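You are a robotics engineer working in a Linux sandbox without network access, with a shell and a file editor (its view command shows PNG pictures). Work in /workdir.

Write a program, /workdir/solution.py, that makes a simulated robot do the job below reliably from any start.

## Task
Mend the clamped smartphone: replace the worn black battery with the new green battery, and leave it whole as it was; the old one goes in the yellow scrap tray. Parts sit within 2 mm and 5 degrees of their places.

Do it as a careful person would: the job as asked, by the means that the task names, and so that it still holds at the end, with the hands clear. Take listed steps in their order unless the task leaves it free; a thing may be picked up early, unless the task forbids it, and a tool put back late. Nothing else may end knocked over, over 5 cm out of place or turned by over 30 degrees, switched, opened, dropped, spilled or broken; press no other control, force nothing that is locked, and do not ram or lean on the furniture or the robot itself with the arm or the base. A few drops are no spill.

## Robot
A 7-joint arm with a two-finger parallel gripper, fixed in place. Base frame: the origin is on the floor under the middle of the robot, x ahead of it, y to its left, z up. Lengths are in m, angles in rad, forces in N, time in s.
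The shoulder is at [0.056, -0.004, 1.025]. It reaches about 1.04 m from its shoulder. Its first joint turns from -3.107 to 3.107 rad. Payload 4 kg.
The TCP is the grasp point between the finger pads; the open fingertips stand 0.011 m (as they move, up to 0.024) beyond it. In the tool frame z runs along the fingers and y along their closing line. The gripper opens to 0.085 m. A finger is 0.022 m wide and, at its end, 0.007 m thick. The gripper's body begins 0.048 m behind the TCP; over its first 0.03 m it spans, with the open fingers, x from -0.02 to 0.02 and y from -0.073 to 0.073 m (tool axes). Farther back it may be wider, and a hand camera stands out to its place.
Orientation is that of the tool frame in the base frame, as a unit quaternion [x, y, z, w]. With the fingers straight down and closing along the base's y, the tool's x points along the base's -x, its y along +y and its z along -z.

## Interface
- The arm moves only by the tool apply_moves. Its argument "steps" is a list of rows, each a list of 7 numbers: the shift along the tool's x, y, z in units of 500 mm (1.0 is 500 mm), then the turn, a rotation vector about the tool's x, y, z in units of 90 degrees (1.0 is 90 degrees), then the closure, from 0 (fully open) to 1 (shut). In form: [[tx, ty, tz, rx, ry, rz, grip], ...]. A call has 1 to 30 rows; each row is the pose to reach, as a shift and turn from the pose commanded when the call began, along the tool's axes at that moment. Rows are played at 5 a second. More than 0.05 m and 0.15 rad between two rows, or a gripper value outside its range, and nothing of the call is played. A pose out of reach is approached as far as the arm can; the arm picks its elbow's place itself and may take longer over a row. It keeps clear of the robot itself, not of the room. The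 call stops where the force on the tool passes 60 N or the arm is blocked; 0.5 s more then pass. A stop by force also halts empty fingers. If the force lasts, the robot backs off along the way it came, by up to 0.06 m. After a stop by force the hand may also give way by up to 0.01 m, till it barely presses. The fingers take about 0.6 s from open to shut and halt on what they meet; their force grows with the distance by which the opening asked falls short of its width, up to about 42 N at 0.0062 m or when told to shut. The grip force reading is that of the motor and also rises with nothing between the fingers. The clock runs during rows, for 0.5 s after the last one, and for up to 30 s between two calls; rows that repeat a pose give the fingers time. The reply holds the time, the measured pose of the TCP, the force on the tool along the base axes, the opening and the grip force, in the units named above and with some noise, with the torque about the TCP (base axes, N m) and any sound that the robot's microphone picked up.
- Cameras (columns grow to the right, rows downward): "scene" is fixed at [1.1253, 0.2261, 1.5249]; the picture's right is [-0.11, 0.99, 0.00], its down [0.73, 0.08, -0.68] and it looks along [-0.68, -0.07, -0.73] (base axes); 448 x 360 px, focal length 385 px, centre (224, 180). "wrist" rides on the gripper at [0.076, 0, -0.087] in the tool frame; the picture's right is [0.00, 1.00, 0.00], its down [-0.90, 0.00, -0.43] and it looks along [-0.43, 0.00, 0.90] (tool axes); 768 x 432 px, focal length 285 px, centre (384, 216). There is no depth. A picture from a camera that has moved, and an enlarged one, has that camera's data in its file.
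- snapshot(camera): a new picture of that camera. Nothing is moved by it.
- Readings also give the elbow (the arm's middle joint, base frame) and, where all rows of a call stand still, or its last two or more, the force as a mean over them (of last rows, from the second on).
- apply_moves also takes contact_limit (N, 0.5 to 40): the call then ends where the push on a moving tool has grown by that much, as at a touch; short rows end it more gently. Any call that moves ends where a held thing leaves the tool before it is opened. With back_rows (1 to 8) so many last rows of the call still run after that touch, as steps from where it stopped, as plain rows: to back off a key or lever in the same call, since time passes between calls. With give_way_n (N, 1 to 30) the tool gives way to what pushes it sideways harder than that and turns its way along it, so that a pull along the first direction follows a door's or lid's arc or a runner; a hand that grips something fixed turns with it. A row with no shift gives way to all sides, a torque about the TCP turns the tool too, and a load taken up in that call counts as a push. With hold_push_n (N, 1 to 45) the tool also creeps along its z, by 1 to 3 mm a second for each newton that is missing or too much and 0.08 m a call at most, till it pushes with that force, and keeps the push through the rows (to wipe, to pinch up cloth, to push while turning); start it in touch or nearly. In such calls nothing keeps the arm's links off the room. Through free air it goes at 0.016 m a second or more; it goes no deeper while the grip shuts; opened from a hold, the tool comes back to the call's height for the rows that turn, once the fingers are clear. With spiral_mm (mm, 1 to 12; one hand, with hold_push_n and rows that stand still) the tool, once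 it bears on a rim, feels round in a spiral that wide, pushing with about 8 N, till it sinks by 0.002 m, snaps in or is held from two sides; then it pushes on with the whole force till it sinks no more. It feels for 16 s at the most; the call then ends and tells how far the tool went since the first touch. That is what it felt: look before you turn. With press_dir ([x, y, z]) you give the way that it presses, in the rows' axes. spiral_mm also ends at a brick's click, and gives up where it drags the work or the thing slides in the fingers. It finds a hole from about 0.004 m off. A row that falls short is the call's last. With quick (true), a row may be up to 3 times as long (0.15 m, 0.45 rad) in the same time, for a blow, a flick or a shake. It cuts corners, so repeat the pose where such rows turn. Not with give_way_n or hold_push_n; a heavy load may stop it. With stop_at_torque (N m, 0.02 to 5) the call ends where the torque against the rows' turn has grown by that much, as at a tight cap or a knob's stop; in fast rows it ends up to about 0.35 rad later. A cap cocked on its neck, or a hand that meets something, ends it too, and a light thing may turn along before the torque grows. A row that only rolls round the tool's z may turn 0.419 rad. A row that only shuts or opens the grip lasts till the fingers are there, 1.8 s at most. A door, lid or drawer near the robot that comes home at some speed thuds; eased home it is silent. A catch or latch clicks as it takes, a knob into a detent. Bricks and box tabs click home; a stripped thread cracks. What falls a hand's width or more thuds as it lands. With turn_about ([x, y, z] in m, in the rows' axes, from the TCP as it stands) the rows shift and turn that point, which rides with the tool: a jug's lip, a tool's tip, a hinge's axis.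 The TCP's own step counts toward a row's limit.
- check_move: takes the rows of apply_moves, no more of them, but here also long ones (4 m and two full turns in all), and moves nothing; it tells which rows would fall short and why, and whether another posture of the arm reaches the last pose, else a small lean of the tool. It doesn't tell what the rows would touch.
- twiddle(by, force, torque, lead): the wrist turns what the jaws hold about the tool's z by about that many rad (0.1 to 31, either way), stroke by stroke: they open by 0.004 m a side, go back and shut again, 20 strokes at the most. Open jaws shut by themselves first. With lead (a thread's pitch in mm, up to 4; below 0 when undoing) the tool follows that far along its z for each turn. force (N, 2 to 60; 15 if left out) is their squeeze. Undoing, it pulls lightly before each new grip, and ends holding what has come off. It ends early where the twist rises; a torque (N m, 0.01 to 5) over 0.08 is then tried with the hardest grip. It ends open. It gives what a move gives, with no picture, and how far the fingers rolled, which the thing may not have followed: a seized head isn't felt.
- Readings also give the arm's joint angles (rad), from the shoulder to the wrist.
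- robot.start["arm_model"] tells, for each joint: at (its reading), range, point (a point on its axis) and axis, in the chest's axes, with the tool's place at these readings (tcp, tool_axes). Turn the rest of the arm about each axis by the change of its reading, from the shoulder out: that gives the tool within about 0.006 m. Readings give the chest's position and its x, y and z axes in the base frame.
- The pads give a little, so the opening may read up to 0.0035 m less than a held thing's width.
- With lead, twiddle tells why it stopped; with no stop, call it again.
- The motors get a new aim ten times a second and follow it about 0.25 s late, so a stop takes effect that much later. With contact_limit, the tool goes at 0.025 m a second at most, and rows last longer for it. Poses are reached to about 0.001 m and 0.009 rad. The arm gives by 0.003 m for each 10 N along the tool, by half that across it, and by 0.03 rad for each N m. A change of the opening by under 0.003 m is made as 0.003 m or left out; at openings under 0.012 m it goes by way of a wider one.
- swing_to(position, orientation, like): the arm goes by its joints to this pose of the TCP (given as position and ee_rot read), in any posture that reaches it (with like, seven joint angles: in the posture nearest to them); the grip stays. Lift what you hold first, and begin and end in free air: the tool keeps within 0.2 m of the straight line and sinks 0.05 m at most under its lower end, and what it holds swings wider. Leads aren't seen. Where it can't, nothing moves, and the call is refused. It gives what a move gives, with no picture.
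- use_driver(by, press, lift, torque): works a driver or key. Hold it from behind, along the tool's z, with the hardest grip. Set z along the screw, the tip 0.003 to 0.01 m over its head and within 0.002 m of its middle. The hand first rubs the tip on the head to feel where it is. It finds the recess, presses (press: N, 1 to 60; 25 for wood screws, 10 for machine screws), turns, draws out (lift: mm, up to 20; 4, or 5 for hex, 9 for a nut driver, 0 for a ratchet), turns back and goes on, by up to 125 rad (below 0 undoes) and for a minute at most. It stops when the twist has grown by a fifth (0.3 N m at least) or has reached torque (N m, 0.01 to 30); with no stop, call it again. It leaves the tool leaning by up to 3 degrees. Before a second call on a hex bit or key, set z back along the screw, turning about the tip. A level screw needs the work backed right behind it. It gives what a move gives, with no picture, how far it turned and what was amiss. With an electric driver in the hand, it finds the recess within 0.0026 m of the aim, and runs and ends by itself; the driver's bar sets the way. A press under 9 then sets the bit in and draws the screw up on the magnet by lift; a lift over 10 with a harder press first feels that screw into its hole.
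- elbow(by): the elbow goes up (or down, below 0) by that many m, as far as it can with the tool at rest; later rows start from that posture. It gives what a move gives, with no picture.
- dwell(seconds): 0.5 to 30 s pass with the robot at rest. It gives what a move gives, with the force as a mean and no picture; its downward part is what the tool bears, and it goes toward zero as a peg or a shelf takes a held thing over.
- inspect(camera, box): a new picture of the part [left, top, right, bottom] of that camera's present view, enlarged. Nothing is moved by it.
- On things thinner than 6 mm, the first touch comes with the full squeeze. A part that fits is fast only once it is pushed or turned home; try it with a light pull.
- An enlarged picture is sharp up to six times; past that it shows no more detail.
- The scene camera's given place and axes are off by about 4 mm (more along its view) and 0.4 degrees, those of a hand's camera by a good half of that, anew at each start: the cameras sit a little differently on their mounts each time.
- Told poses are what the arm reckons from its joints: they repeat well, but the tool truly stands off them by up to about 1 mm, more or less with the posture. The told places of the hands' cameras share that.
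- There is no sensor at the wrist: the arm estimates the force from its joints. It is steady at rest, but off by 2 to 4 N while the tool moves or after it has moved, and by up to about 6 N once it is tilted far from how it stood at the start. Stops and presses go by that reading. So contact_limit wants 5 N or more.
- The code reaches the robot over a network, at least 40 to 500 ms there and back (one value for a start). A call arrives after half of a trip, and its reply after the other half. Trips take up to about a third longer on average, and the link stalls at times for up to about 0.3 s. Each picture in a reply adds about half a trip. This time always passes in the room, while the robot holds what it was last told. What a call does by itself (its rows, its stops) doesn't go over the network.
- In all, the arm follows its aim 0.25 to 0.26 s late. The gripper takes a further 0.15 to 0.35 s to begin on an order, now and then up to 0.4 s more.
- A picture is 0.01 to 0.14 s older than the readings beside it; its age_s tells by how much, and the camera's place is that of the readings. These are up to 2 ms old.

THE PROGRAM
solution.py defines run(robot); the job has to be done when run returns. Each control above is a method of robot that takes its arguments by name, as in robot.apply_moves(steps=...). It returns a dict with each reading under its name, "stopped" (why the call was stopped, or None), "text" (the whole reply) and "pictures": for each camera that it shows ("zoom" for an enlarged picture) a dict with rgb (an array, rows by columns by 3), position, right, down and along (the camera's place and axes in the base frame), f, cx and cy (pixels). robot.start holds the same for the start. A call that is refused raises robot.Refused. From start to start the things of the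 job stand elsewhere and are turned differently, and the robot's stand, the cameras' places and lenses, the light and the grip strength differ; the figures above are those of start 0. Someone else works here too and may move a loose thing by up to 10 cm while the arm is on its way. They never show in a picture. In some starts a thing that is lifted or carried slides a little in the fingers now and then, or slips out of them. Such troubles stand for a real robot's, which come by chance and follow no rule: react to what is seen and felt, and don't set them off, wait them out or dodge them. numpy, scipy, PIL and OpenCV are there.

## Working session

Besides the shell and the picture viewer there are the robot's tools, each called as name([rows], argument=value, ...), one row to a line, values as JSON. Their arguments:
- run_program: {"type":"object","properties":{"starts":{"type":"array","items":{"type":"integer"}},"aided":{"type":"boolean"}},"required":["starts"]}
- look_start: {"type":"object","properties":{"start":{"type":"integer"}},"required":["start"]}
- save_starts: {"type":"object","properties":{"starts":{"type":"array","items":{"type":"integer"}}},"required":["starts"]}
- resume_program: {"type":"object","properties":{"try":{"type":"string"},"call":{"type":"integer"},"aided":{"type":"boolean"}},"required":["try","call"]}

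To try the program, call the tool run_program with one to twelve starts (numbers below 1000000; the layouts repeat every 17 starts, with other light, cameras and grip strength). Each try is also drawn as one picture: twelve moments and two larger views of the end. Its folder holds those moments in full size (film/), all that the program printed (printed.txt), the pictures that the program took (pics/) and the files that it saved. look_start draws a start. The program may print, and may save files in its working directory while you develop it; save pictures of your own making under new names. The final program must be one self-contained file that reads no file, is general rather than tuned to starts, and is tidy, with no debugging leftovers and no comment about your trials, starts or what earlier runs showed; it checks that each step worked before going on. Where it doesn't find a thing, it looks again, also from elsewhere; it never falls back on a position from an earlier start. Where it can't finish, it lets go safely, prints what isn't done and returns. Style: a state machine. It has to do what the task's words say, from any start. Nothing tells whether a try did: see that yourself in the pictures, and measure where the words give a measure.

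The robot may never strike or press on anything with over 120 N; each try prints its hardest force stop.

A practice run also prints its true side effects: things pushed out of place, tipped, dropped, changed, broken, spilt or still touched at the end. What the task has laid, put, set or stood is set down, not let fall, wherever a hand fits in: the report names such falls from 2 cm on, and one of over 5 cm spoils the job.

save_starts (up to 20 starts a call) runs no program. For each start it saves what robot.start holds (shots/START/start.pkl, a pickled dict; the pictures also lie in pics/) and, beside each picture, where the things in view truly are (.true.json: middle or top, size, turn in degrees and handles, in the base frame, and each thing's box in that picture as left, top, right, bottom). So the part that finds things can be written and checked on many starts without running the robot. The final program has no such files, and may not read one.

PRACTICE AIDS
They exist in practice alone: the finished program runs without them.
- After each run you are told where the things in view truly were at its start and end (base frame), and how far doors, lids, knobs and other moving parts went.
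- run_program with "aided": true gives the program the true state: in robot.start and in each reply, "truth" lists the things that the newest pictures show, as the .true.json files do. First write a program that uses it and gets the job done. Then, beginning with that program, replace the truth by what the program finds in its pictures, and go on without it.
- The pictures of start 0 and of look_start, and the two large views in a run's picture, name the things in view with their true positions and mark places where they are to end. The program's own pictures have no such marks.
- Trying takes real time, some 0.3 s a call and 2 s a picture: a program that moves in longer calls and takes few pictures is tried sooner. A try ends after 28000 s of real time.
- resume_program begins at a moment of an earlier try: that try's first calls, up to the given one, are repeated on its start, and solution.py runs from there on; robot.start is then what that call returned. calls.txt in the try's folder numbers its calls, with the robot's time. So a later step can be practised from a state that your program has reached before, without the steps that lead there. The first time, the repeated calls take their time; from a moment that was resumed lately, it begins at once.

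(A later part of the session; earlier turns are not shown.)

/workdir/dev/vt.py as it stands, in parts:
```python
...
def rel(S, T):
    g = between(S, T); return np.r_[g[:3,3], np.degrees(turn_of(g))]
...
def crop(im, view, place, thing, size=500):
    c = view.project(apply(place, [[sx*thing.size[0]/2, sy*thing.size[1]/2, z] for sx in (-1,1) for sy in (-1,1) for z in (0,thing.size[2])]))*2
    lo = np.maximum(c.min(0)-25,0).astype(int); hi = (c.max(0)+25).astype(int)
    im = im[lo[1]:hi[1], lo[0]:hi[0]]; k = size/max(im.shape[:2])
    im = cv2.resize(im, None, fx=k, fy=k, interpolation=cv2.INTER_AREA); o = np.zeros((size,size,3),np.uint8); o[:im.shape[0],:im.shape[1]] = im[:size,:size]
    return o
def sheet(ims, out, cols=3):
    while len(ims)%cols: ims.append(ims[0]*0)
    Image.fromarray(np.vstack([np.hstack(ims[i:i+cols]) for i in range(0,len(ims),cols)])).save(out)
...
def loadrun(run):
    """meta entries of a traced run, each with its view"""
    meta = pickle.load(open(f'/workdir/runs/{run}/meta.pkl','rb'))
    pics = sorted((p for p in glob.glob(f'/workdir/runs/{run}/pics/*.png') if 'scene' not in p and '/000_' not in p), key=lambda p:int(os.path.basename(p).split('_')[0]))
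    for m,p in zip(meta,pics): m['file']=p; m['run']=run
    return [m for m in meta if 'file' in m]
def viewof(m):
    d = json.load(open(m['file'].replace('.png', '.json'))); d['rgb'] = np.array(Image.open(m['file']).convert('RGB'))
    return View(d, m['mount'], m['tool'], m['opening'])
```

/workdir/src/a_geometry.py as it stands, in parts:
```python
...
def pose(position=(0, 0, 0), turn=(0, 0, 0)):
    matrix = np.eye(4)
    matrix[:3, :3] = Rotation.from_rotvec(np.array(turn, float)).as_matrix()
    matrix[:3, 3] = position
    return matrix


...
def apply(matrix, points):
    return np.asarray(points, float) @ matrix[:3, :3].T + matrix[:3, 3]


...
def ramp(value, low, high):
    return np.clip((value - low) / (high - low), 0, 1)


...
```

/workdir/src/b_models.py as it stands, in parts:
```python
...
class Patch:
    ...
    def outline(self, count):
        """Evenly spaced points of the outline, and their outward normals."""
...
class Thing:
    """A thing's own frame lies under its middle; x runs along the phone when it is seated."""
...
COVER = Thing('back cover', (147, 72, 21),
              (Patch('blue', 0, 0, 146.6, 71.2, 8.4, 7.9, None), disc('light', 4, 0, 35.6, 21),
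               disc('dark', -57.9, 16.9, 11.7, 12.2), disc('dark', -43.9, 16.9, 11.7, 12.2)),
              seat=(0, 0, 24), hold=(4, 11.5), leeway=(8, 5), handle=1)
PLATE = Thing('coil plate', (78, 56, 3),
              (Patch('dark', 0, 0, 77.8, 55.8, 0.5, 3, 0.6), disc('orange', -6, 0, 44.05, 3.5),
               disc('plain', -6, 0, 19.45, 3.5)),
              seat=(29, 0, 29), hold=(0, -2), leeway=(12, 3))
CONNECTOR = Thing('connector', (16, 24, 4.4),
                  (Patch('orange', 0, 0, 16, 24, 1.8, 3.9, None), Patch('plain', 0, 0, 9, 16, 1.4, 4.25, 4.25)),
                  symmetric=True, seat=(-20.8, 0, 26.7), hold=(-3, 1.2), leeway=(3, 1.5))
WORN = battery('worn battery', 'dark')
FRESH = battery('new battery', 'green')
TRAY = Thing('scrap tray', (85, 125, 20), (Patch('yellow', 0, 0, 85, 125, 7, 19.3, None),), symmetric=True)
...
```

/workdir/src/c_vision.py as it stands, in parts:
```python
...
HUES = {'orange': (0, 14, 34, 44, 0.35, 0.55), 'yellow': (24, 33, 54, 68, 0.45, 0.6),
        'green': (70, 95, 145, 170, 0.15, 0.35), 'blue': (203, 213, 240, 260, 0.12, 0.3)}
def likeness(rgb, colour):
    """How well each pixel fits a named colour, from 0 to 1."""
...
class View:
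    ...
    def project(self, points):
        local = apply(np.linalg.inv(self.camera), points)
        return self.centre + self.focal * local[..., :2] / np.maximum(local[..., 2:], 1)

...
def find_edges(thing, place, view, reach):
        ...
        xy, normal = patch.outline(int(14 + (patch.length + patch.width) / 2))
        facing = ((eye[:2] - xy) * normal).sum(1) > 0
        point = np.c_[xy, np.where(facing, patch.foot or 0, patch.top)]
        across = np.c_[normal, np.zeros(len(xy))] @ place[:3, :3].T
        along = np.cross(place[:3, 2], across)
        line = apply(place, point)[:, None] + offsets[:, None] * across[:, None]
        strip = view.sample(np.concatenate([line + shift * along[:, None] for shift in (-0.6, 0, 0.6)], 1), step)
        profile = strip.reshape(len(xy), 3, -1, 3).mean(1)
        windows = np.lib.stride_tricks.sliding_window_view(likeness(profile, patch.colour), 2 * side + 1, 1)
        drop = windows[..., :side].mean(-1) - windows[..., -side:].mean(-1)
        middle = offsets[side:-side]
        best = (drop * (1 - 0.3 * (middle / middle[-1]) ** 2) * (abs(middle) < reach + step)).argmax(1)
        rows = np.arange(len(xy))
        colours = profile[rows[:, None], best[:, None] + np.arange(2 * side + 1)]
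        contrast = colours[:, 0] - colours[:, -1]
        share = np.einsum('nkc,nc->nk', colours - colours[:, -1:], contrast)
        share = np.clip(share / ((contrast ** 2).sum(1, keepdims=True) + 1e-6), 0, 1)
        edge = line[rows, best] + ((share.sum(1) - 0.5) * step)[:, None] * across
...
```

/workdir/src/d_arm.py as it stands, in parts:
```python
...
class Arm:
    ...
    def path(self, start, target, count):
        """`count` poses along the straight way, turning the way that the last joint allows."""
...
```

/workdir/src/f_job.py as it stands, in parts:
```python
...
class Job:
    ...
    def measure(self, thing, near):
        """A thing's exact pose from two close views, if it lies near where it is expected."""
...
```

```bash
cd /workdir && cat src/f_job.py
```

```text
# ---------------------------------------------------------------- the job

class State(Enum):
    SURVEY = auto()     # find the phone, calibrate the hand camera
    LOCATE = auto()     # look at the part of the present step; the step is done if it is where it belongs
    GRASP = auto()
    NUDGE = auto()      # push a hemmed-in part to where the fingers find room
    LIFT = auto()
    LAY = auto()        # set the part down on a rest or in the tray
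    INSERT = auto()
    PRESS = auto()
    ADVANCE = auto()
    RECOVER = auto()
    END = auto()


class Goal(Enum):
    ASIDE = 'taken off and laid aside'
    TRAY = 'put in the scrap tray'
    SEAT = 'pressed home in the phone'


STEPS = ((COVER, Goal.ASIDE), (PLATE, Goal.ASIDE), (CONNECTOR, Goal.ASIDE), (WORN, Goal.TRAY),
         (FRESH, Goal.SEAT), (CONNECTOR, Goal.SEAT), (PLATE, Goal.SEAT), (COVER, Goal.SEAT), (WORN, Goal.TRAY))

LOOKS_PER_STEP = 12
FREE_HEIGHT = 95.0      # of the empty hand's TCP over the mat
PRESS_FORCE = 49.0      # N
GOOD_FIT = 0.55

# How far a pose may be off its guess: x, y, z in mm, then the turns about them in rad.
LOOSE = (10, 10, 10, 0.3, 0.3, 0.3)
LEVEL = (10, 10, 0.05, 0.001, 0.001, 0.3)
HELD = (5, 0.7, 5, 0.02, 0.1, 0.02)
HELD_BY_KNOB = (5, 0.7, 5, 0.02, 0.1, 0.1)
MOUNT = (2.5, 2.5, 4, 0.005, 0.005, 0.005)


@dataclass
class Progress:
    """What is known about the present step."""
    looks: int = 0
    presses: int = 0
    snapped: bool = False
    tip_change: float = 0.0
    failed_grasps: list = field(default_factory=list)


class Job:
    def __init__(self, robot):
        self.arm = Arm(robot)
        self.eyes = Eyes(robot, self.arm)
        self.station = None
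        self.places = {}        # where each thing was last seen or left
        self.seats = {}         # the pose of each seat in the phone, as seen from the grip on its part
        self.grip = None        # the held part's pose in the tool's frame
        self.steps = list(STEPS)
        self.now = Progress()

    @property
    def part(self):
        return self.steps[0][0]

    @property
    def goal(self):
        return self.steps[0][1]

    def run(self):
        state = State.SURVEY
        while state is not State.END:
            try:
                state = getattr(self, state.name.lower())()
            except Mishap as mishap:
                print(f'{self.part.name}: {mishap}')
                state = State.END if state is State.RECOVER else State.RECOVER

    # -------- where things belong

    def over_mat(self, height):
        return self.station[2, 3] + height

    def seat(self, thing):
        return self.station @ pose(thing.seat)

    def in_seat(self, thing, place, distance=2.5):
        return alike(self.seat(thing), place, distance, 0.09)

    def on_phone(self, thing, place):
        x, y, _ = apply(between(self.station, place), thing.corners()).T
        return x.min() < 90 and x.max() > -90 and y.min() < 40 and y.max() > -40

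    def in_tray(self, place):
        x, y, z = apply(between(self.places[TRAY], place), WORN.corners()).T
        return TRAY.patches[0].distance(x, y).max() < 0 and z.max() < TRAY.size[2]

    def ground(self):
        """The terrain without the present part."""
        return terrain(self.station, {thing: place for thing, place in self.places.items() if thing is not self.part})

    # -------- looking

    def hover(self, place, height, aside=0.0, turn=0.0):
        """Bring the open hand over a place, or as near as the arm reaches."""
        tool = flat(*place[:2, 3], place[2, 3] + height, yaw_of(self.station)) @ pose((0, aside, 0), turn * UP) @ DOWN
        tool[2, 3] = max(tool[2, 3], self.over_mat(FREE_HEIGHT))
        while self.arm.overreach(tool) > -2:
            tool = moved(tool, 0.01 * (self.arm.shoulder - tool[:3, 3]) * (1, 1, 0))
        if self.arm.aim[2, 3] < self.over_mat(FREE_HEIGHT) - 2:
            self.arm.shift(UP * (self.over_mat(FREE_HEIGHT) - self.arm.aim[2, 3]))
        self.arm.opening = FULL_OPENING
        self.arm.move(tool)

    def best_fit(self, thing, view, centre, reach, heights):
        """The best pose of a thing in one view, or None."""
        best, level = None, GOOD_FIT
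        for height in heights:
            for guess in candidates(thing, view, np.r_[centre[:2], height], reach):
                place, quality, _ = fit(thing, guess, [view], LEVEL if thing is TRAY else LOOSE, 5)
                if quality > level:
                    best, level = place, quality
        if best is not None and thing.symmetric:
            if abs(wrap(yaw_of(best) - yaw_of(self.places.get(thing, self.station)))) > np.pi / 2:
                best = best @ pose(turn=np.pi * UP)
        return best

    def measure(self, thing, near):
        """A thing's exact pose from two close views, if it lies near where it is expected."""
        views = []
        for aside in (-50, 0):
            self.hover(near, 90, aside)
            views.append(self.eyes.close(thing, near, 18))
        place = self.best_fit(thing, views[-1], near[:3, 3], 15, [near[2, 3]])
        if place is None:
            return None
        place, quality, _ = fit(thing, place, views, LEVEL if thing is TRAY else LOOSE, 3)
        return place if quality > GOOD_FIT else None

    def find(self, thing):
        """Look for a thing where it was, then all over the station."""
        last = self.places.get(thing)
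        place = None if last is None else self.measure(thing, last)
        start = self.station if last is None else last
        heights = [self.over_mat(height) for height in ((0,) if thing is TRAY else (3, 28))]
        spots = [self.station @ pose((x, y, 0)) for y in (0, 90) for x in (200, 0, -200)]
        for spot in [start, *spots]:
            if place is not None:
                break
            self.hover(flat(*spot[:2, 3], self.over_mat(0)), (150, 190)[self.now.looks % 2])
            rough = self.best_fit(thing, self.eyes.wide(), spot[:3, 3], 170, heights)
            place = None if rough is None else self.measure(thing, rough)
        if place is None:
            raise Mishap(f'the {thing.name} is not to be seen')
        self.places[thing] = place
        return place

    def see_held(self):
        """Measure how the part sits in the fingers. False if that isn't clear."""
        tool, part = self.arm.tool, self.part
        square = alike(self.square_grip(), self.grip, 1000, 0.1)
        slack = LOOSE if not square else HELD_BY_KNOB if part is COVER else HELD
        views = [self.eyes.close(part, tool @ self.grip, 8)]
        fits = [fit(part, tool @ self.grip, views, slack, 3)]
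        if fits[0][1] < 0.7:
            for slide, pitch in product((-12, -6, 0, 6, 12), (-0.25, 0, 0.25)):
                fits.append(fit(part, tool @ pose((slide, 0, 0)) @ self.grip @ pose(turn=(0, pitch, 0)), views, slack, 5))
        place, quality, _ = max(fits, key=lambda result: result[1])
        if quality > GOOD_FIT:
            self.grip = between(tool, place)
        return quality > GOOD_FIT

    def square_grip(self):
        return np.linalg.inv(plain_grasp(self.part, np.eye(4)).tool)

    def grip_suits_seat(self):
        square = self.square_grip()
        turn = np.abs(turn_of(square @ np.linalg.inv(self.grip)))
        x, _, z = np.abs(np.linalg.inv(self.grip) - np.linalg.inv(square))[:3, 3]
        return (x < self.part.leeway[0] and z < self.part.leeway[1]
                and turn[:2].max() < 0.06 and turn[2] < (0.6 if self.part is COVER else 0.06))

    def carry(self, end):
        """Take the tool with its part to `end`, only as high as the way there needs."""
        box = np.array(list(product(np.linspace(-0.5, 0.5, 30), np.linspace(-0.5, 0.5, 20), [0])))
        load = np.vstack([apply(self.grip, box * np.add(self.part.size, 6)), finger_points(self.arm.width)])
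        ground, height = self.ground(), 0
        for tool in self.arm.path(self.arm.aim, end, 40):
            points = apply(tool, load)
            rise = (np.maximum(ground(points), self.over_mat(TRAY.size[2])) - points[:, 2]).max()
            height = max(height, tool[2, 3] + rise + 7)
        self.arm.travel(end, height, stride=25)

    def tool_for(self, place):
        """The tool's pose when the held part touches down at `place`; leaned if that is far out."""
        tool = self.arm.leaned(moved(place @ np.linalg.inv(self.grip), UP * 40))
        return moved(tool, UP * (place[2, 3] - apply(tool @ self.grip, self.part.corners())[:, 2].min()))

    # -------- states

    def survey(self):
        arm, eyes = self.arm, self.eyes
        self.now.looks += 1
        cover = self.find_phone()
        self.station = flat(*cover[:2, 3], cover[2, 3] - COVER.seat[2], yaw_of(cover))
        views = []
        for along, aside, height, turn in ((0, 0, 170, 0), (-20, -20, 85, ACROSS), (60, -20, 85, ACROSS),
                                           (20, -70, 85, 0), (10, 20, 85, 0)):
            self.hover(cover @ pose((along, 0, 0)), height, aside, turn)
            views.append(eyes.close(COVER, cover, 14))
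        cover, quality, mount = fit(COVER, self.seat(COVER), views, (10, 10, 10, 0.001, 0.001, 0.1), 6, MOUNT)
        knob = cover @ pose((COVER.hold[0], 0, COVER.size[2] + fingertip(0))) @ DOWN
        arm.opening = 0
        arm.move(moved(knob, UP * 16))
        arm.set_opening(0)
        gap = arm.lower(knob, 16)
        arm.shift(UP * 30)
        cover, quality, further = fit(COVER, moved(cover, UP * gap), views, LEVEL, 6, MOUNT)
        if abs(gap) > 12 or quality < GOOD_FIT:
            raise Mishap('the phone could not be measured')
        eyes.mount = mount @ further
        self.station = flat(*cover[:2, 3], cover[2, 3] - COVER.seat[2], yaw_of(cover))
        self.places = {thing: self.seat(thing) for thing in (COVER, PLATE, CONNECTOR, WORN)}
        return State.LOCATE

    def find_phone(self):
        """Look where the fixed camera shows something like the phone, then all over the bench."""
        arm = self.arm
        ahead = arm.shoulder + (450, 0, -240)
        likely = [guess[:2, 3] for guess in candidates(COVER, self.eyes.scene(), ahead, 650, 3)]
        sweep = [arm.shoulder[:2] + 600 * np.array([np.cos(angle), np.sin(angle)]) for angle in (0.7, 0.1, 1.3, -0.5, -1.1)]
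        for spot in likely + sweep:
            ray = spot - arm.shoulder[:2]
            over = arm.shoulder[:2] + ray * min(1, 560 / np.linalg.norm(ray))
            arm.move(flat(*over, max(arm.aim[2, 3] - 100, arm.shoulder[2] - 20), np.arctan2(ray[1], ray[0]) + ACROSS) @ DOWN)
            cover = self.best_fit(COVER, self.eyes.wide(), spot, 200, ahead[2] + np.array([0, -50, 50]))
            if cover is not None:
                return cover
        raise Mishap('the phone is not to be seen')

    def locate(self):
        part, goal = self.steps[0]
        self.now.looks += 1
        if self.now.looks > LOOKS_PER_STEP:
            return State.END
        for thing in (TRAY, FRESH):
            if thing not in self.places or (thing is TRAY and goal is Goal.TRAY):
                self.find(thing)
        place = self.find(part)
        if goal is Goal.ASIDE and not self.on_phone(part, place):
            return State.ADVANCE
        if goal is Goal.TRAY and self.in_tray(place):
            return State.ADVANCE
        if goal is Goal.SEAT and self.in_seat(part, place):
            if self.now.snapped:
                return State.ADVANCE
            if self.now.presses % 3 < 2:
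                return State.PRESS
            self.now.presses += 1
        return State.GRASP

    def grasp(self):
        arm, part, place = self.arm, self.part, self.places[self.part]
        seated = self.in_seat(part, place)
        if seated:
            grasp = plain_grasp(part, flat(*place[:2, 3], self.seat(part)[2, 3], yaw_of(self.station)))
            target = moved(grasp.tool, UP * self.now.tip_change)
        else:
            grasp = plan_grasp(part, place, self.ground(), arm, self.now.failed_grasps)
            if grasp is None:
                return State.NUDGE
            target = grasp.tool
        self.now.failed_grasps.append(target)
        arm.opening = grasp.opening
        arm.travel(target @ pose((0, 0, -14)), self.over_mat(FREE_HEIGHT - 15))
        arm.set_opening(grasp.opening)
        if arm.move(moved(target, 0.5 * (arm.aim[:3, 3] - arm.tool[:3, 3])), stride=2, touch=True):
            arm.level(target[2, 3])
        if arm.tool[2, 3] - target[2, 3] > 1.2:
            raise Mishap('the fingers came down on something')
        arm.set_opening(grasp.width - 2)
        arm.set_opening(grasp.width - SQUEEZE)
        if abs(arm.width - grasp.width) > 1.8:
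            if seated:
                self.now.tip_change += 0.6 if arm.width > grasp.width else -0.5
            raise Mishap('the fingers did not close on it')
        self.now.failed_grasps.clear()
        arm.held_width = arm.width
        self.grip = between(arm.tool, grasp.part)
        self.grip[1, 3] = between(grasp.tool, grasp.part)[1, 3]     # the fingers centre it
        if seated and part.seat not in self.seats:
            seen = self.see_held()
            self.seats[part.seat] = arm.tool @ self.grip if seen else self.seat(part)
        return State.LIFT

    def nudge(self):
        arm = self.arm
        push = plan_push(self.part, self.places[self.part], self.ground(), terrain(self.station, {}), arm)
        self.now.failed_grasps.clear()
        if push is None:
            raise Mishap('the fingers find no room round it')
        start, way = push
        arm.opening = 0
        arm.travel(moved(start, UP * 30), self.over_mat(FREE_HEIGHT - 15))
        arm.set_opening(0)
        if arm.lower(start, 0) > 1.5:
            raise Mishap('the fingers came down on something')
        arm.shift(way, stride=2, touch=True)
        arm.shift(UP * 30 - 0.1 * way, stride=10)
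        return State.LOCATE

    def lift(self):
        arm = self.arm
        start = arm.tool[2, 3]
        while arm.tool[2, 3] - start < 5:
            if arm.aim[2, 3] - arm.tool[2, 3] > 32:
                raise Mishap('it does not come loose')
            arm.shift(UP * 6, stride=2)
        clear = self.see_held()
        if self.goal is Goal.SEAT and clear and self.grip_suits_seat():
            return State.INSERT
        return State.LAY

    def lay(self):
        """Set the part down in the tray or on the first free rest where nothing is in the way."""
        arm = self.arm
        for place in self.tray_places() if self.goal is Goal.TRAY else ():
            if self.touch_down(place):
                return self.let_go(State.LOCATE)
        for rest in self.free_rests():
            self.carry(moved(self.tool_for(rest), UP * 12))
            if self.touch_down(rest):
                return self.let_go(State.LOCATE)
        arm.lower(moved(arm.aim, UP * -60), 0)
        return self.let_go(State.LOCATE)

    def tray_places(self):
        """Carry the battery over the tray and give its place there, as long as the tray is seen below."""
        for _ in range(4):
            tray = self.places[TRAY]
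            self.carry(moved(self.tool_for(tray), UP * (TRAY.size[2] + 8)))
            seen = self.best_fit(TRAY, self.eyes.wide(), tray[:3, 3], 130, [self.over_mat(0)])
            if seen is None:
                return
            self.places[TRAY] = seen
            if alike(seen, tray, 5, 0.1):
                yield seen @ pose((0, 0, TRAY_FLOOR))

    def free_rests(self):
        """The part's rests on which nothing else lies."""
        room = np.array(self.part.size[:2]) / 2 + 12
        grid = np.array(list(product(np.linspace(-room[0], room[0], 25), np.linspace(-room[1], room[1], 25), [0])))
        ground, fixture = self.ground(), terrain(self.station, {})
        rests = [self.station @ flat(*rest) for rest in RESTS[self.part]]
        return [rest for rest in rests if (ground(apply(rest, grid)) <= fixture(apply(rest, grid))).all()
                and self.arm.reaches(moved(rest @ np.linalg.inv(self.grip), UP * 20))]

    def touch_down(self, place):
        """Lower the part onto the place below it. If it lands too high, lift it again and give False."""
        arm = self.arm
        self.see_held()
        tool, height = self.tool_for(place), arm.aim[2, 3]
        arm.move(moved(tool, UP * (height - tool[2, 3])))
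        if arm.lower(tool, 8) < 4:
            return True
        arm.shift(UP * (height - arm.aim[2, 3]), stride=10)
        return False

    def let_go(self, then):
        self.places[self.part] = self.arm.tool @ self.grip
        self.arm.release(7)
        self.arm.shift(UP * 20, stride=10)
        return then

    def insert(self):
        arm, part = self.arm, self.part
        seat = self.seats.get(part.seat, self.seat(part))
        self.carry(moved(seat @ np.linalg.inv(self.grip), UP * 13))
        for nudge in ((0, 0), (0, 0), (-0.8, 0), (0.8, 0), (0, 0.8), (0, -0.8)):
            if not self.see_held() or not self.grip_suits_seat():
                return State.LAY
            tool = seat @ pose((*nudge, 0)) @ np.linalg.inv(self.grip)
            for gap in (11, 9, 7):
                arm.move(moved(tool, UP * gap), stride=1)
            arm.sounds = ''
            if arm.lower(tool, 6) < 2.2:
                return self.let_go(State.PRESS)
            arm.shift(UP * (tool[2, 3] + 11 - arm.aim[2, 3]), stride=4)
        return State.LAY

    def press(self):
        arm, part = self.arm, self.part
        self.now.presses += 1
        top = self.seat(part) @ pose((COVER.hold[0] if part is COVER else 0, 0, part.size[2] + fingertip(0))) @ DOWN
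        arm.opening = 0
        arm.travel(moved(top, UP * 12), top[2, 3] + 12)
        arm.set_opening(0)
        if arm.lower(top, 6) > 3:
            raise Mishap('it stands too high to be pressed')

        def home():
            return 'snap' in arm.sounds if part.snaps else arm.force[2] > 18 and arm.tool[2, 3] < top[2, 3] + 0.45

        while not home() and arm.force[2] < PRESS_FORCE and arm.tool[2, 3] - arm.aim[2, 3] < 36:
            arm.shift(np.r_[0.1 * arm.force[:2], -3], stride=1)
        self.now.snapped = home()
        arm.move(top, stride=8)
        arm.shift(UP * 20)
        return State.LOCATE

    def advance(self):
        self.steps.pop(0)
        self.now, self.arm.sounds = Progress(), ''
        return State.LOCATE if self.steps else State.END

    def recover(self):
        """After a mishap: a part that is still held goes to a rest, an empty hand backs off."""
        if self.arm.holding():
            self.now.looks += 1
            if self.now.looks <= LOOKS_PER_STEP and not self.in_seat(self.part, self.arm.tool @ self.grip):
                return State.LAY
        self.leave()
        return State.LOCATE if self.places else State.SURVEY if self.now.looks < 3 else State.END

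    def leave(self):
        """Set down what is held, and take the hand clear."""
        arm = self.arm
        if arm.holding():
            arm.lower(moved(arm.aim, UP * -60), 0)
        if arm.held_width:
            self.places[self.part] = arm.tool @ self.grip
        if arm.opening < arm.width - 1 or arm.held_width:
            arm.release(7)
        arm.shift(UP * 30, stride=10)


def run(robot):
    job = Job(robot)
    try:
        job.run()
    except robot.Refused as refusal:
        print(f'The robot refused a call: {refusal}')
    try:
        job.leave()
        job.arm.shift(UP * 40)
    except (Mishap, robot.Refused) as trouble:
        print(f'The hand could not be taken clear: {trouble}')
    for part, goal in dict.fromkeys(job.steps):
        print(f'Not done: the {part.name} is not {goal.value}.')
    if not job.steps:
        print('Done: the new battery is in, the phone is whole, the worn battery is in the scrap tray.')
```

```bash
cd /workdir && cat dev/trace.py dev/vt.py dev/sum.sh; cat /tmp/v1.py; ls; ls runs 2>/dev/null | tail -20
```

```text
# ======== development tracing (not part of the final program)
import pickle as _pickle, time as _time
_log = open('trace.txt', 'w', buffering=1); _J = [None]; _fits = []
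def _rel(T):
    S = _J[0].station if _J[0] is not None and _J[0].station is not None else np.eye(4)
    g = between(S, T)
    if g[2, 2] < 0: g = g @ DOWN
    return '(%.1f %.1f %.1f | %.1f %.1f %.1f)' % (*g[:3, 3], *np.degrees(turn_of(g)))
def _L(*a): print(*a, file=_log)
def _wrap(cls, name, after):
    f = getattr(cls, name)
    def g(self, *a, **k):
        r = f(self, *a, **k); after(self, r, *a, **k); return r
    setattr(cls, name, g)
for _s in State:
    if _s is State.END: continue
    def _mk(n):
        f = getattr(Job, n)
        def g(self):
            _J[0] = self; _L(f'== {n} {self.part.name} t={self.arm.reply["time_s"]} call={self.arm.robot._n}')
            try: return f(self)
            except Mishap as e: _L('!! MISHAP', e); raise
        setattr(Job, n, g)
    _mk(_s.name.lower())
_play = Arm.play
def _p(self, poses, **o):
    try: return _play(self, poses, **o)
    finally:
        r = self.reply; e = self.tool[:3, 3] - self.aim[:3, 3]
        if _J[0].station is not None: e = e @ _J[0].station[:3, :3]
        x = [l[:70] for l in r['text'].split('\n') if l.startswith(('heard', 'stopped', 'out of'))]
        _L('    mv', _rel(self.tool), 'e', np.round(e, 1), 'F', np.round(self.force).astype(int), 'w %.1f' % self.width, 'gf %d' % r['gripper_force'], *x)
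Arm.play = _p
_fit = fit
def fit(thing, guess, views, slack, reach=4.0, mount_slack=None):
    r = _fit(thing, guess, views, slack, reach, mount_slack)
    _L('     fit', thing.name, len(views), _rel(guess), '->', _rel(r[0]), 'q %.2f' % r[1], *([np.round(r[2][:3, 3], 2), np.round(np.degrees(turn_of(r[2])), 2)] if mount_slack else []))
    return r
_view = Eyes.view
def _v(self, reply, name):
    v = _view(self, reply, name); v.call = self.robot._n - 1
    for t in reply.get('truth', []):
        if 'tilt' in t and any(k in t['name'] for k in ('battery c', 'coil', 'back cover', 'black battery', 'green battery', 'scrap')):
            c = np.array(t['centre']) * 1000; c[2] = t['foot_top_z'][0] * 1000
            if _seen.get(t['name']) != (t['centre'], t['yaw'], t['tilt']):
                _seen[t['name']] = (t['centre'], t['yaw'], t['tilt']); _L('      TRUE', t['name'], _rel(flat(*c, np.radians(t['yaw']))), 'tilt', t['tilt'])
    _meta.append(dict(call=v.call, name=name, tool=v.tool, opening=v.opening, mount=self.mount, station=_J[0].station, part=_J[0].part.name))
    _pickle.dump(_meta, open('meta.pkl', 'wb')); return v
_seen = {}; _meta = []
Eyes.view = _v
def _held(self, r):
    _L('  held', r, 'part', _rel(self.arm.tool @ self.grip), 'offset', np.round((np.linalg.inv(self.grip) - np.linalg.inv(self.square_grip()))[:3, 3], 2), np.round(np.degrees(turn_of(self.square_grip() @ np.linalg.inv(self.grip))), 1))
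    _meta[-1].update(kind='held', thing=self.part.name, place=self.arm.tool @ self.grip, ok=r); _pickle.dump(_meta, open('meta.pkl', 'wb'))
_wrap(Job, 'see_held', _held)
def _meas(self, r, thing, near):
    _L('  measured', thing.name, None if r is None else _rel(r))
    for m in _meta[-2:]: m.update(kind='measure', thing=thing.name, place=r, near=near)
    _pickle.dump(_meta, open('meta.pkl', 'wb'))
_wrap(Job, 'measure', _meas)
_wrap(Arm, 'lower', lambda self, r, *a: _L('  lowered gap %.2f' % r))
_plan = plan_grasp
def plan_grasp(*a):
    t = _time.time(); g = _plan(*a); _L('  plan', g and (_rel(g.tool), g.width, g.opening, round(g.score, 2)), '%.1fs' % (_time.time() - t)); return g
_push = plan_push
def plan_push(*a):
    g = _push(*a); _L('  push', g and (_rel(g[0]), np.round(g[1] @ _J[0].station[:3, :3], 1))); return g
import json, glob, sys, time
import numpy as np
from PIL import Image
exec(''.join(open(f'/workdir/src/{n}.py').read() for n in ('a_geometry','b_models','c_vision')))
np.set_printoptions(suppress=True, precision=2, linewidth=170)
CAM = np.eye(4); CAM[:3,:3] = np.stack([[0,1,0],[-np.cos(0.4454),0,-np.sin(0.4454)],[-np.sin(0.4454),0,np.cos(0.4454)]],1); CAM[:3,3]=(76,0,-87)
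def loadv(p, mount=None, opening=85):
    d = json.load(open(p.replace('.png', '.json'))); d['rgb'] = np.array(Image.open(p).convert('RGB'))
    v = View(d, mount)
    if 'scene' not in p: v.tool = v.told @ np.linalg.inv(CAM); v.opening = opening
    return v
def truth(s, key):
    for f in ('scene','wrist'):
        for t in json.load(open(f'/workdir/shots/{s}/pics/000_{f}.true.json'))['things']:
            if key in t['name'] and 'centre' in t: return t
def station(s):
    c = np.array(truth(s,'back cover')['centre'])*1000
    u = round((c[0]-c[1])/np.sqrt(2)/5)*5; v = round((c[0]+c[1])/np.sqrt(2)/5)*5
    return flat((u+v)/np.sqrt(2), (v-u)/np.sqrt(2), 762, -np.pi/4)
def rel(S, T):
    g = between(S, T); return np.r_[g[:3,3], np.degrees(turn_of(g))]
def draw(view, thing, place, scope=0.8):
    im = view.rgb.astype(np.uint8).copy()
    im = cv2.resize(im, None, fx=2, fy=2, interpolation=cv2.INTER_CUBIC)
    pts, pl, _, n = find_edges(thing, place, view, scope)
    e = (apply(between(view.camera, place), pts)*pl).sum(1)
    for q, r in zip(view.project(apply(place, pts)), e):
        cv2.circle(im, tuple(np.round((q*2-0.5)*16).astype(int)), 24, (0,255,0) if abs(r)<0.2 else (255,255,0) if abs(r)<0.4 else (255,0,0), -1, cv2.LINE_AA, 4)
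    return im
def crop(im, view, place, thing, size=500):
    c = view.project(apply(place, [[sx*thing.size[0]/2, sy*thing.size[1]/2, z] for sx in (-1,1) for sy in (-1,1) for z in (0,thing.size[2])]))*2
    lo = np.maximum(c.min(0)-25,0).astype(int); hi = (c.max(0)+25).astype(int)
    im = im[lo[1]:hi[1], lo[0]:hi[0]]; k = size/max(im.shape[:2])
    im = cv2.resize(im, None, fx=k, fy=k, interpolation=cv2.INTER_AREA); o = np.zeros((size,size,3),np.uint8); o[:im.shape[0],:im.shape[1]] = im[:size,:size]
    return o
def sheet(ims, out, cols=3):
    while len(ims)%cols: ims.append(ims[0]*0)
    Image.fromarray(np.vstack([np.hstack(ims[i:i+cols]) for i in range(0,len(ims),cols)])).save(out)
import pickle, os
def loadrun(run):
    """meta entries of a traced run, each with its view"""
    meta = pickle.load(open(f'/workdir/runs/{run}/meta.pkl','rb'))
    pics = sorted((p for p in glob.glob(f'/workdir/runs/{run}/pics/*.png') if 'scene' not in p and '/000_' not in p), key=lambda p:int(os.path.basename(p).split('_')[0]))
    for m,p in zip(meta,pics): m['file']=p; m['run']=run
    return [m for m in meta if 'file' in m]
def viewof(m):
    d = json.load(open(m['file'].replace('.png', '.json'))); d['rgb'] = np.array(Image.open(m['file']).convert('RGB'))
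    return View(d, m['mount'], m['tool'], m['opening'])
#!/bin/bash
# short digest of traced runs
for d in /workdir/runs/$1*; do echo "### $(basename $d) $(grep -c '' $d/calls.txt) calls; $(tail -1 $d/printed.txt | cut -c1-40)"; awk '/^== /{s=$2" "$3" "$4; printf "%s", (($2=="locate"||$2=="advance")?"":substr($2,1,3) substr($3,1,1) substr($4,1,1) " ")} /MISHAP/{printf "[%s] ", substr($0,11,40)} /measured.*None/{printf "{miss %s} ", $2} /held False/{printf "{unseen} "} END{print ""}' $d/trace.txt | sed 's/grabc lifbc laybc gracp lifcp laycp gract lifct layct/ASIDE/; s/gract lifct insct prect gracp lifcp inscp precp grabc lifbc insbc prebc/CLOSE/'; done
exec(open('/workdir/dev/vt.py').read())
TH={t.name:t for t in (COVER,PLATE,CONNECTOR,WORN,FRESH,TRAY)}
ims=[]
def show(m,re=False):
    v=viewof(m); P=m['place'] if m['place'] is not None else m['near']; th=TH[m['thing']]
    if re: P,q,_=fit(th,P,[v],(10,10,10,.3,.3,.3),3); print(m['run'],m['thing'],m['kind'],rel(m['station'],P),round(q,2))
    ims.append(crop(draw(v,th,P),v,P,th,500))
for run in ('021_start6','021_start9'):
    for m in [m for m in loadrun(run) if m.get('kind')=='held' and not m['ok']][:1]: show(m,True)
for run in ('021_start1','021_start9'):
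    ms=[m for m in loadrun(run) if m.get('thing')=='worn battery']; show(ms[1],True)
ms=[m for m in loadrun('021_start15') if m.get('thing')=='connector']; show(ms[1],True); show(ms[2])
sheet(ims,'/tmp/a.png',3)
build.sh
dev
pics
runs
shots
solution.py
src
start0
014_start0
015_start0
015_start13
015_start14
015_start4
015_start9
016_start0
017_start1
017_start15
017_start7
017_start9
018_start9
019_start9
020_start9
021_start0
021_start1
021_start15
021_start5
021_start6
021_start9
```

```bash
cd /workdir && cat > /tmp/v2.py <<'E'
exec(open('/workdir/dev/vt.py').read())
ims=[]
for run in ('021_start15','021_start0','021_start1','021_start9'):
    ms=[m for m in loadrun(run) if m.get('thing')=='connector']
    print(run,[(m['kind'],m['call']) for m in ms][:12])
    for m in ms[:3]:
        v=viewof(m); P=m['station']@pose(CONNECTOR.seat)
        im=cv2.resize(v.rgb.astype(np.uint8),None,fx=2,fy=2,interpolation=cv2.INTER_CUBIC)
        for p in CONNECTOR.patches:
            xy,_=p.outline(40)
            for q in v.project(apply(P,np.c_[xy,np.full(len(xy),p.top)])):
                cv2.circle(im, tuple(np.round((q*2-0.5)*16).astype(int)), 16, (0,255,0), -1, cv2.LINE_AA, 4)
        ims.append(crop(im,v,P,Thing('x',(22,30,4.4),()),450))
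sheet(ims,'/tmp/a.png',3)
E
python /tmp/v2.py
```

```text
021_start15 [('measure', 90), ('measure', 92), ('measure', 96), ('measure', 98), ('measure', 106), ('measure', 108), ('measure', 112), ('measure', 114), ('measure', 120), ('measure', 122), ('measure', 130), ('measure', 132)]
021_start0 [('measure', 88), ('measure', 90), ('held', 97), ('held', 100), ('held', 103), ('measure', 110), ('measure', 112), ('measure', 210), ('measure', 212), ('held', 224), ('held', 228), ('measure', 242)]
021_start1 [('measure', 87), ('measure', 89), ('measure', 93), ('measure', 95), ('measure', 101), ('measure', 103), ('measure', 107), ('measure', 109), ('measure', 115), ('measure', 117), ('held', 126), ('held', 130)]
021_start9 [('measure', 86), ('measure', 88), ('measure', 92), ('measure', 94), ('measure', 100), ('measure', 102), ('measure', 106), ('measure', 108), ('measure', 114), ('measure', 116), ('held', 123), ('held', 125)]
```

View /tmp/a.png

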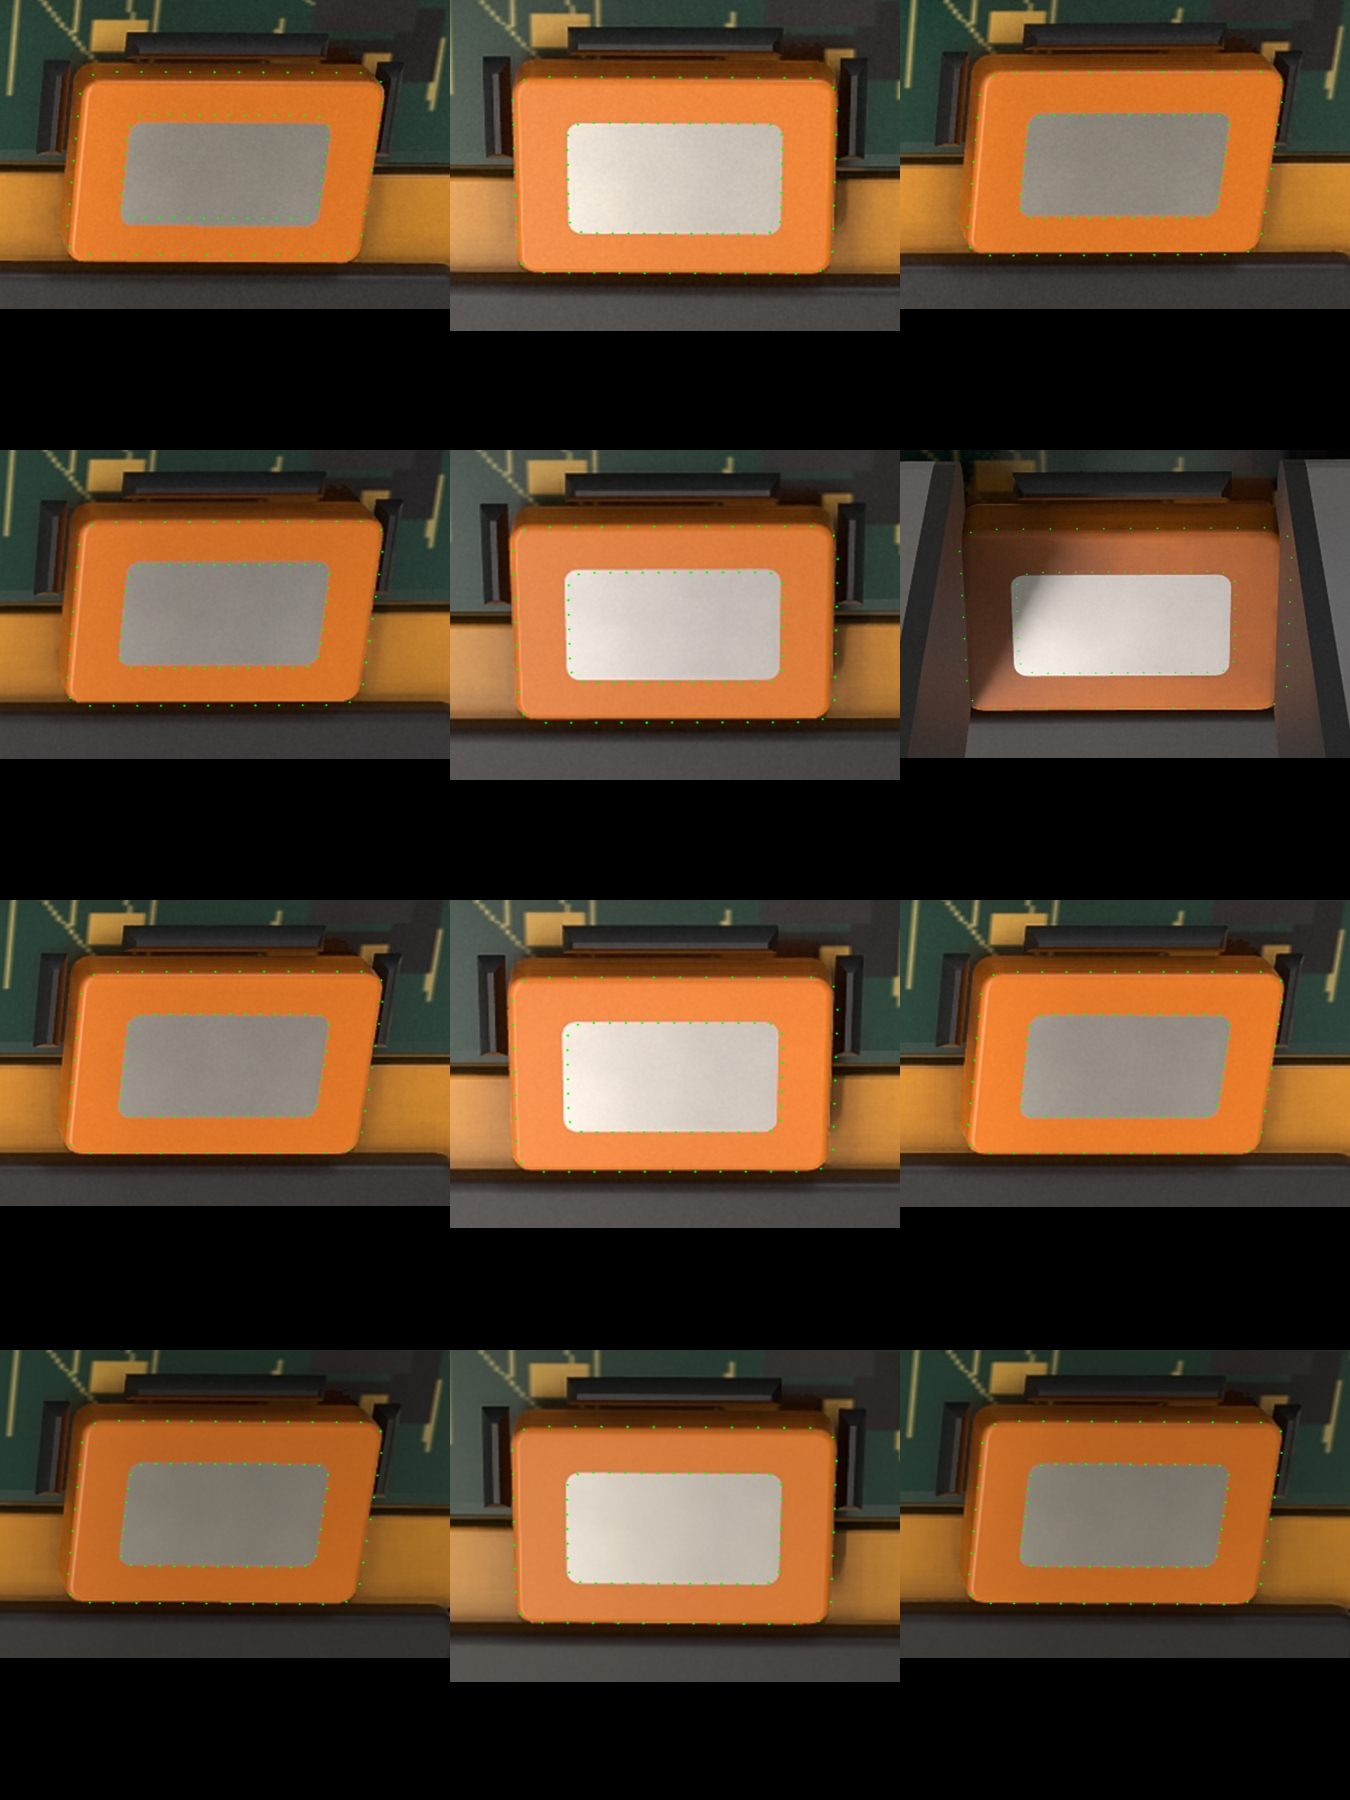

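```bash
cd /workdir && cat > dev/ev.py <<'E'
"""re-run the measure pipeline on all traced measure pairs"""
import sys
exec(open('/workdir/dev/vt.py').read())
exec(open('/workdir/src/d_arm.py').read()+open('/workdir/src/e_grasp.py').read()+open('/workdir/src/f_job.py').read())
TH={t.name:t for t in (COVER,PLATE,CONNECTOR,WORN,FRESH,TRAY)}
_fit=fit; last=[0]
def fit(*a,**k):
    r=_fit(*a,**k); last[0]=r[1]; return r
def pairs(run):
    ms=loadrun(run); i=0
    while i<len(ms)-1:
        if ms[i].get('kind')=='measure': yield ms[i],ms[i+1]; i+=2
        else: i+=1
def redo(a,b):
    j=Job.__new__(Job); j.station=a['station']; j.places={}; j.hover=lambda *x,**k:None
    vs=[viewof(a),viewof(b)]
    class E:
        def close(s,*x): return vs.pop(0)
    j.eyes=E(); th=TH[a['thing']]; j.places={th:a['near']}; last[0]=0
    return j.measure(th,a['near']),last[0]
if __name__=='__main__':
    key=sys.argv[1]
    for run in sorted(os.path.basename(p) for pat in sys.argv[2:] for p in glob.glob(f'/workdir/runs/{pat}*')):
        for a,b in list(pairs(run))[:40]:
            if key in a['thing']:
                P,q=redo(a,b); S=a['station']
                print(run,a['call'],a['thing'][:6],'near',rel(S,a['near'])[:3].round(0),'->',None if P is None else rel(S,P).round(1),'q %.2f'%q, 'was', a['place'] is not None)
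E
python - <<'E'
import re
s=open('/workdir/src/c_vision.py').read()
s=s.replace("""        windows = np.lib.stride_tricks.sliding_window_view(likeness(profile, patch.colour), 2 * side + 1, 1)
""","""        match, value = likeness(profile, patch.colour), profile.max(-1) + 1
        if patch.colour in HUES:    # a deep shadow beside a thing takes on its hue
            match *= ramp(value / ((value * match).max(1, keepdims=True) + 1), 0.3, 0.55)
        windows = np.lib.stride_tricks.sliding_window_view(match, 2 * side + 1, 1)
""")
open('/workdir/src/c_vision.py','w').write(s)
E
time python dev/ev.py connector 021 | cut -c1-150
```

```text
021_start0 88 connec near [-21.   0.  27.] -> [-21.3  -0.2  27.1  -0.1   0.8  -0.1] q 0.95 was True
021_start0 110 connec near [-121.   -1.    0.] -> [-120.6   -0.2    0.1   -0.1    1.    -0. ] q 1.00 was True
021_start0 210 connec near [-121.   -0.    0.] -> [-120.5   -0.2   -0.    -0.1    0.9    0. ] q 1.00 was True
021_start0 242 connec near [-21.  -0.  27.] -> [-20.4  -0.7  27.   -0.    0.4   0.2] q 0.93 was True
021_start1 87 connec near [-21.   0.  27.] -> [-21.1  -0.4  27.3  -0.4   0.4  -0.2] q 0.91 was False
021_start1 93 connec near [-22.  -0.  29.] -> [-21.   -0.1  27.1  -0.    0.3  -0. ] q 0.91 was False
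021_start1 101 connec near [-21.   0.  29.] -> [-20.7   0.1  26.1   0.6  -0.4   0.2] q 0.91 was False
021_start1 107 connec near [-20.   0.  26.] -> [-20.9  -0.1  27.   -0.1   0.5  -0. ] q 0.91 was False
021_start1 115 connec near [-21.   2.  32.] -> [-21.   -0.1  26.8   0.1   0.3   0.1] q 0.92 was True
021_start1 137 connec near [-121.    0.    0.] -> [-120.7    1.1   -0.4   -0.1    0.1   -0.2] q 1.00 was True
021_start1 239 connec near [-121.    1.   -0.] -> [-120.9    0.9   -0.1   -0.1    0.6   -0.1] q 1.00 was True
021_start1 271 connec near [-21.  -0.  28.] -> [-21.6  -0.4  27.7  -0.6   0.9  -0.7] q 0.91 was True
021_start15 90 connec near [-21.   0.  27.] -> [-20.5  -0.1  27.4  -0.4  -5.5  -0.2] q 0.71 was False
021_start15 96 connec near [-16.   1.  15.] -> [-20.6   0.2  26.1  -0.1  -0.4   0. ] q 0.93 was True
021_start15 106 connec near [-20.   0.  26.] -> [-20.9  -0.1  27.3  -0.7  -0.9  -0.1] q 0.91 was False
021_start15 112 connec near [-22.  -0.  29.] -> [-20.8  -0.1  26.9  -0.3   0.4  -0.1] q 0.91 was False
021_start15 120 connec near [-21.   0.  28.] -> [-21.1  -0.1  27.3  -0.3   0.4  -0. ] q 0.91 was False
021_start15 130 connec near [-21.   0.  28.] -> [-20.    0.3  25.1   1.   -0.8   0.4] q 0.91 was False
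021_start15 137 connec near [-20.   0.  26.] -> [-20.7   0.1  26.6  -0.3  -0.9  -0. ] q 0.91 was False
021_start15 143 connec near [-21.  -0.  28.] -> [-21.3  -0.   27.1  -0.4   0.6  -0.2] q 0.91 was False
021_start15 151 connec near [-21.   0.  29.] -> [-21.   -0.1  27.1  -0.4   0.4  -0.2] q 0.91 was False
021_start15 157 connec near [-18.   0.  26.] -> [-20.4   0.   26.1  -0.   -0.8  -0.2] q 0.60 was False
021_start15 165 connec near [-21.   0.  29.] -> [-20.9  -0.   26.7  -0.5   0.1  -0.2] q 0.91 was False
021_start15 172 connec near [-20.   0.  26.] -> [-20.3   0.1  26.5  -0.   -0.1   0. ] q 0.91 was False
021_start15 178 connec near [-21.   0.  29.] -> [-21.    0.   27.3  -0.3   0.5  -0.2] q 0.91 was False
021_start15 186 connec near [-22.  -0.  29.] -> [-21.   -0.1  27.   -0.4   0.5  -0.2] q 0.91 was False
021_start15 196 connec near [-22.  -0.  28.] -> [-20.1   0.3  25.6   0.4  -0.3   0.2] q 0.91 was False
021_start15 203 connec near [-20.   0.  26.] -> [-20.   -0.   26.    0.1  -1.7   0.2] q 0.91 was False
021_start15 209 connec near [-22.   0.  29.] -> [-20.8  -0.3  26.4   0.    0.2   0. ] q 0.91 was False
021_start15 217 connec near [-21.   0.  27.] -> [-20.6   0.1  26.2   0.1  -0.2   0.1] q 0.91 was False
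021_start15 223 connec near [-19.   1.  26.] -> [-20.8  -0.1  26.5  -0.2   0.1  -0. ] q 0.91 was False
021_start15 231 connec near [-21.   0.  27.] -> [-20.7  -0.   26.7  -0.2   0.3  -0.1] q 0.91 was False
021_start15 238 connec near [-20.   0.  26.] -> [-19.5   0.1  25.1   1.    0.3   0.5] q 0.91 was False
021_start15 244 connec near [-21.   0.  28.] -> [-20.7   0.3  26.4   0.1   0.    0.1] q 0.91 was False
021_start15 252 connec near [-21.  -0.  28.] -> [-20.7   0.1  26.5   0.2  -0.3   0.1] q 0.91 was False
021_start15 262 connec near [-21.  -0.  28.] -> [-20.8   0.   26.5  -0.1   0.1  -0.1] q 0.91 was False
021_start15 269 connec near [-20.   0.  26.] -> [-20.7   0.1  26.7  -0.3  -3.8  -0. ] q 0.81 was False
021_start15 275 connec near [-22.   0.  28.] -> [-20.6   0.2  26.5   0.1   0.1   0.1] q 0.91 was False
021_start15 283 connec near [-22.   0.  28.] -> [-20.7   0.1  26.3  -0.2  -0.   -0.1] q 0.91 was False
021_start15 289 connec near [-17.   0.  24.] -> [-20.4   0.   26.6  -0.   -0.3   0.1] q 0.91 was False
021_start15 297 connec near [-21.   0.  28.] -> [-20.7   0.1  26.1   0.3  -0.1   0.2] q 0.91 was False
021_start15 304 connec near [-20.   0.  26.] -> [-20.6   0.1  26.1   0.1  -0.    0. ] q 0.91 was False
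021_start15 310 connec near [-21.   0.  29.] -> [-20.7  -0.1  26.2   0.2   0.    0. ] q 0.91 was False
021_start15 318 connec near [-22.   0.  28.] -> [-21.    0.   27.2  -0.2   0.5  -0.1] q 0.91 was False
021_start15 328 connec near [-21.  -0.  28.] -> [-20.8  -0.   26.7  -0.2   0.1  -0.1] q 0.91 was False
021_start15 335 connec near [-20.   0.  26.] -> [-21.   -0.1  27.4  -0.5   0.5  -0.1] q 0.91 was False
021_start5 124 connec near [-21.   0.  27.] -> [-20.9  -0.1  26.7  -0.3  -0.2   0.1] q 0.91 was True
021_start5 147 connec near [-121.    0.    1.] -> [-121.4    0.3    0.1   -0.2    0.6   -0.2] q 1.00 was True
021_start5 278 connec near [-121.    0.    0.] -> [-121.2    0.6   -0.5   -0.     0.8   -0.2] q 1.00 was True
021_start5 307 connec near [-20.  -0.  28.] -> [-20.8  -0.1  26.8  -0.4   0.4  -0.1] q 0.91 was True
021_start6 86 connec near [-21.   0.  27.] -> [-20.8   0.   26.6  -0.6   0.4  -0.1] q 0.91 was True
021_start6 108 connec near [-121.   -0.    0.] -> [-120.8   -0.3    0.1   -0.4    0.8   -0. ] q 1.00 was True
021_start6 206 connec near [-121.   -0.    0.] -> [-120.7   -0.    -0.2   -0.3    0.7   -0. ] q 1.00 was True
021_start6 238 connec near [-21.   1.  29.] -> [-21.1  -0.1  27.2  -0.4   0.8   0.3] q 0.91 was True
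021_start9 86 connec near [-21.   0.  27.] -> [-20.8  -0.1  26.6  -0.4   0.1  -0.3] q 0.91 was False
021_start9 92 connec near [-21.  -0.  29.] -> [-20.6   0.   26.3  -0.1  -0.   -0.1] q 0.91 was False
021_start9 100 connec near [-21.  -0.  31.] -> [-21.   -0.3  27.4  -0.9   0.5  -0.3] q 0.91 was False
021_start9 106 connec near [-22.  -0.  28.] -> [-20.8  -0.3  27.3  -0.7  -1.4  -0.1] q 0.91 was False
021_start9 114 connec near [-22.   3.  34.] -> [-20.6   0.1  26.2  -0.1  -0.2  -0.1] q 0.93 was True
021_start9 136 connec near [-121.   -1.    1.] -> [-121.1   -0.6    0.3   -0.3    0.8   -0.1] q 1.00 was True
021_start9 378 connec near [-121.   -1.    0.] -> [-121.    -0.4    0.2   -0.8    0.1   -0. ] q 1.00 was True
021_start9 410 connec near [-21.   0.  28.] -> [-20.3  -0.1  25.8   0.4  -0.3   0.2] q 0.91 was True
real	0m14.038s
user	0m13.885s
sys	0m0.187s
```

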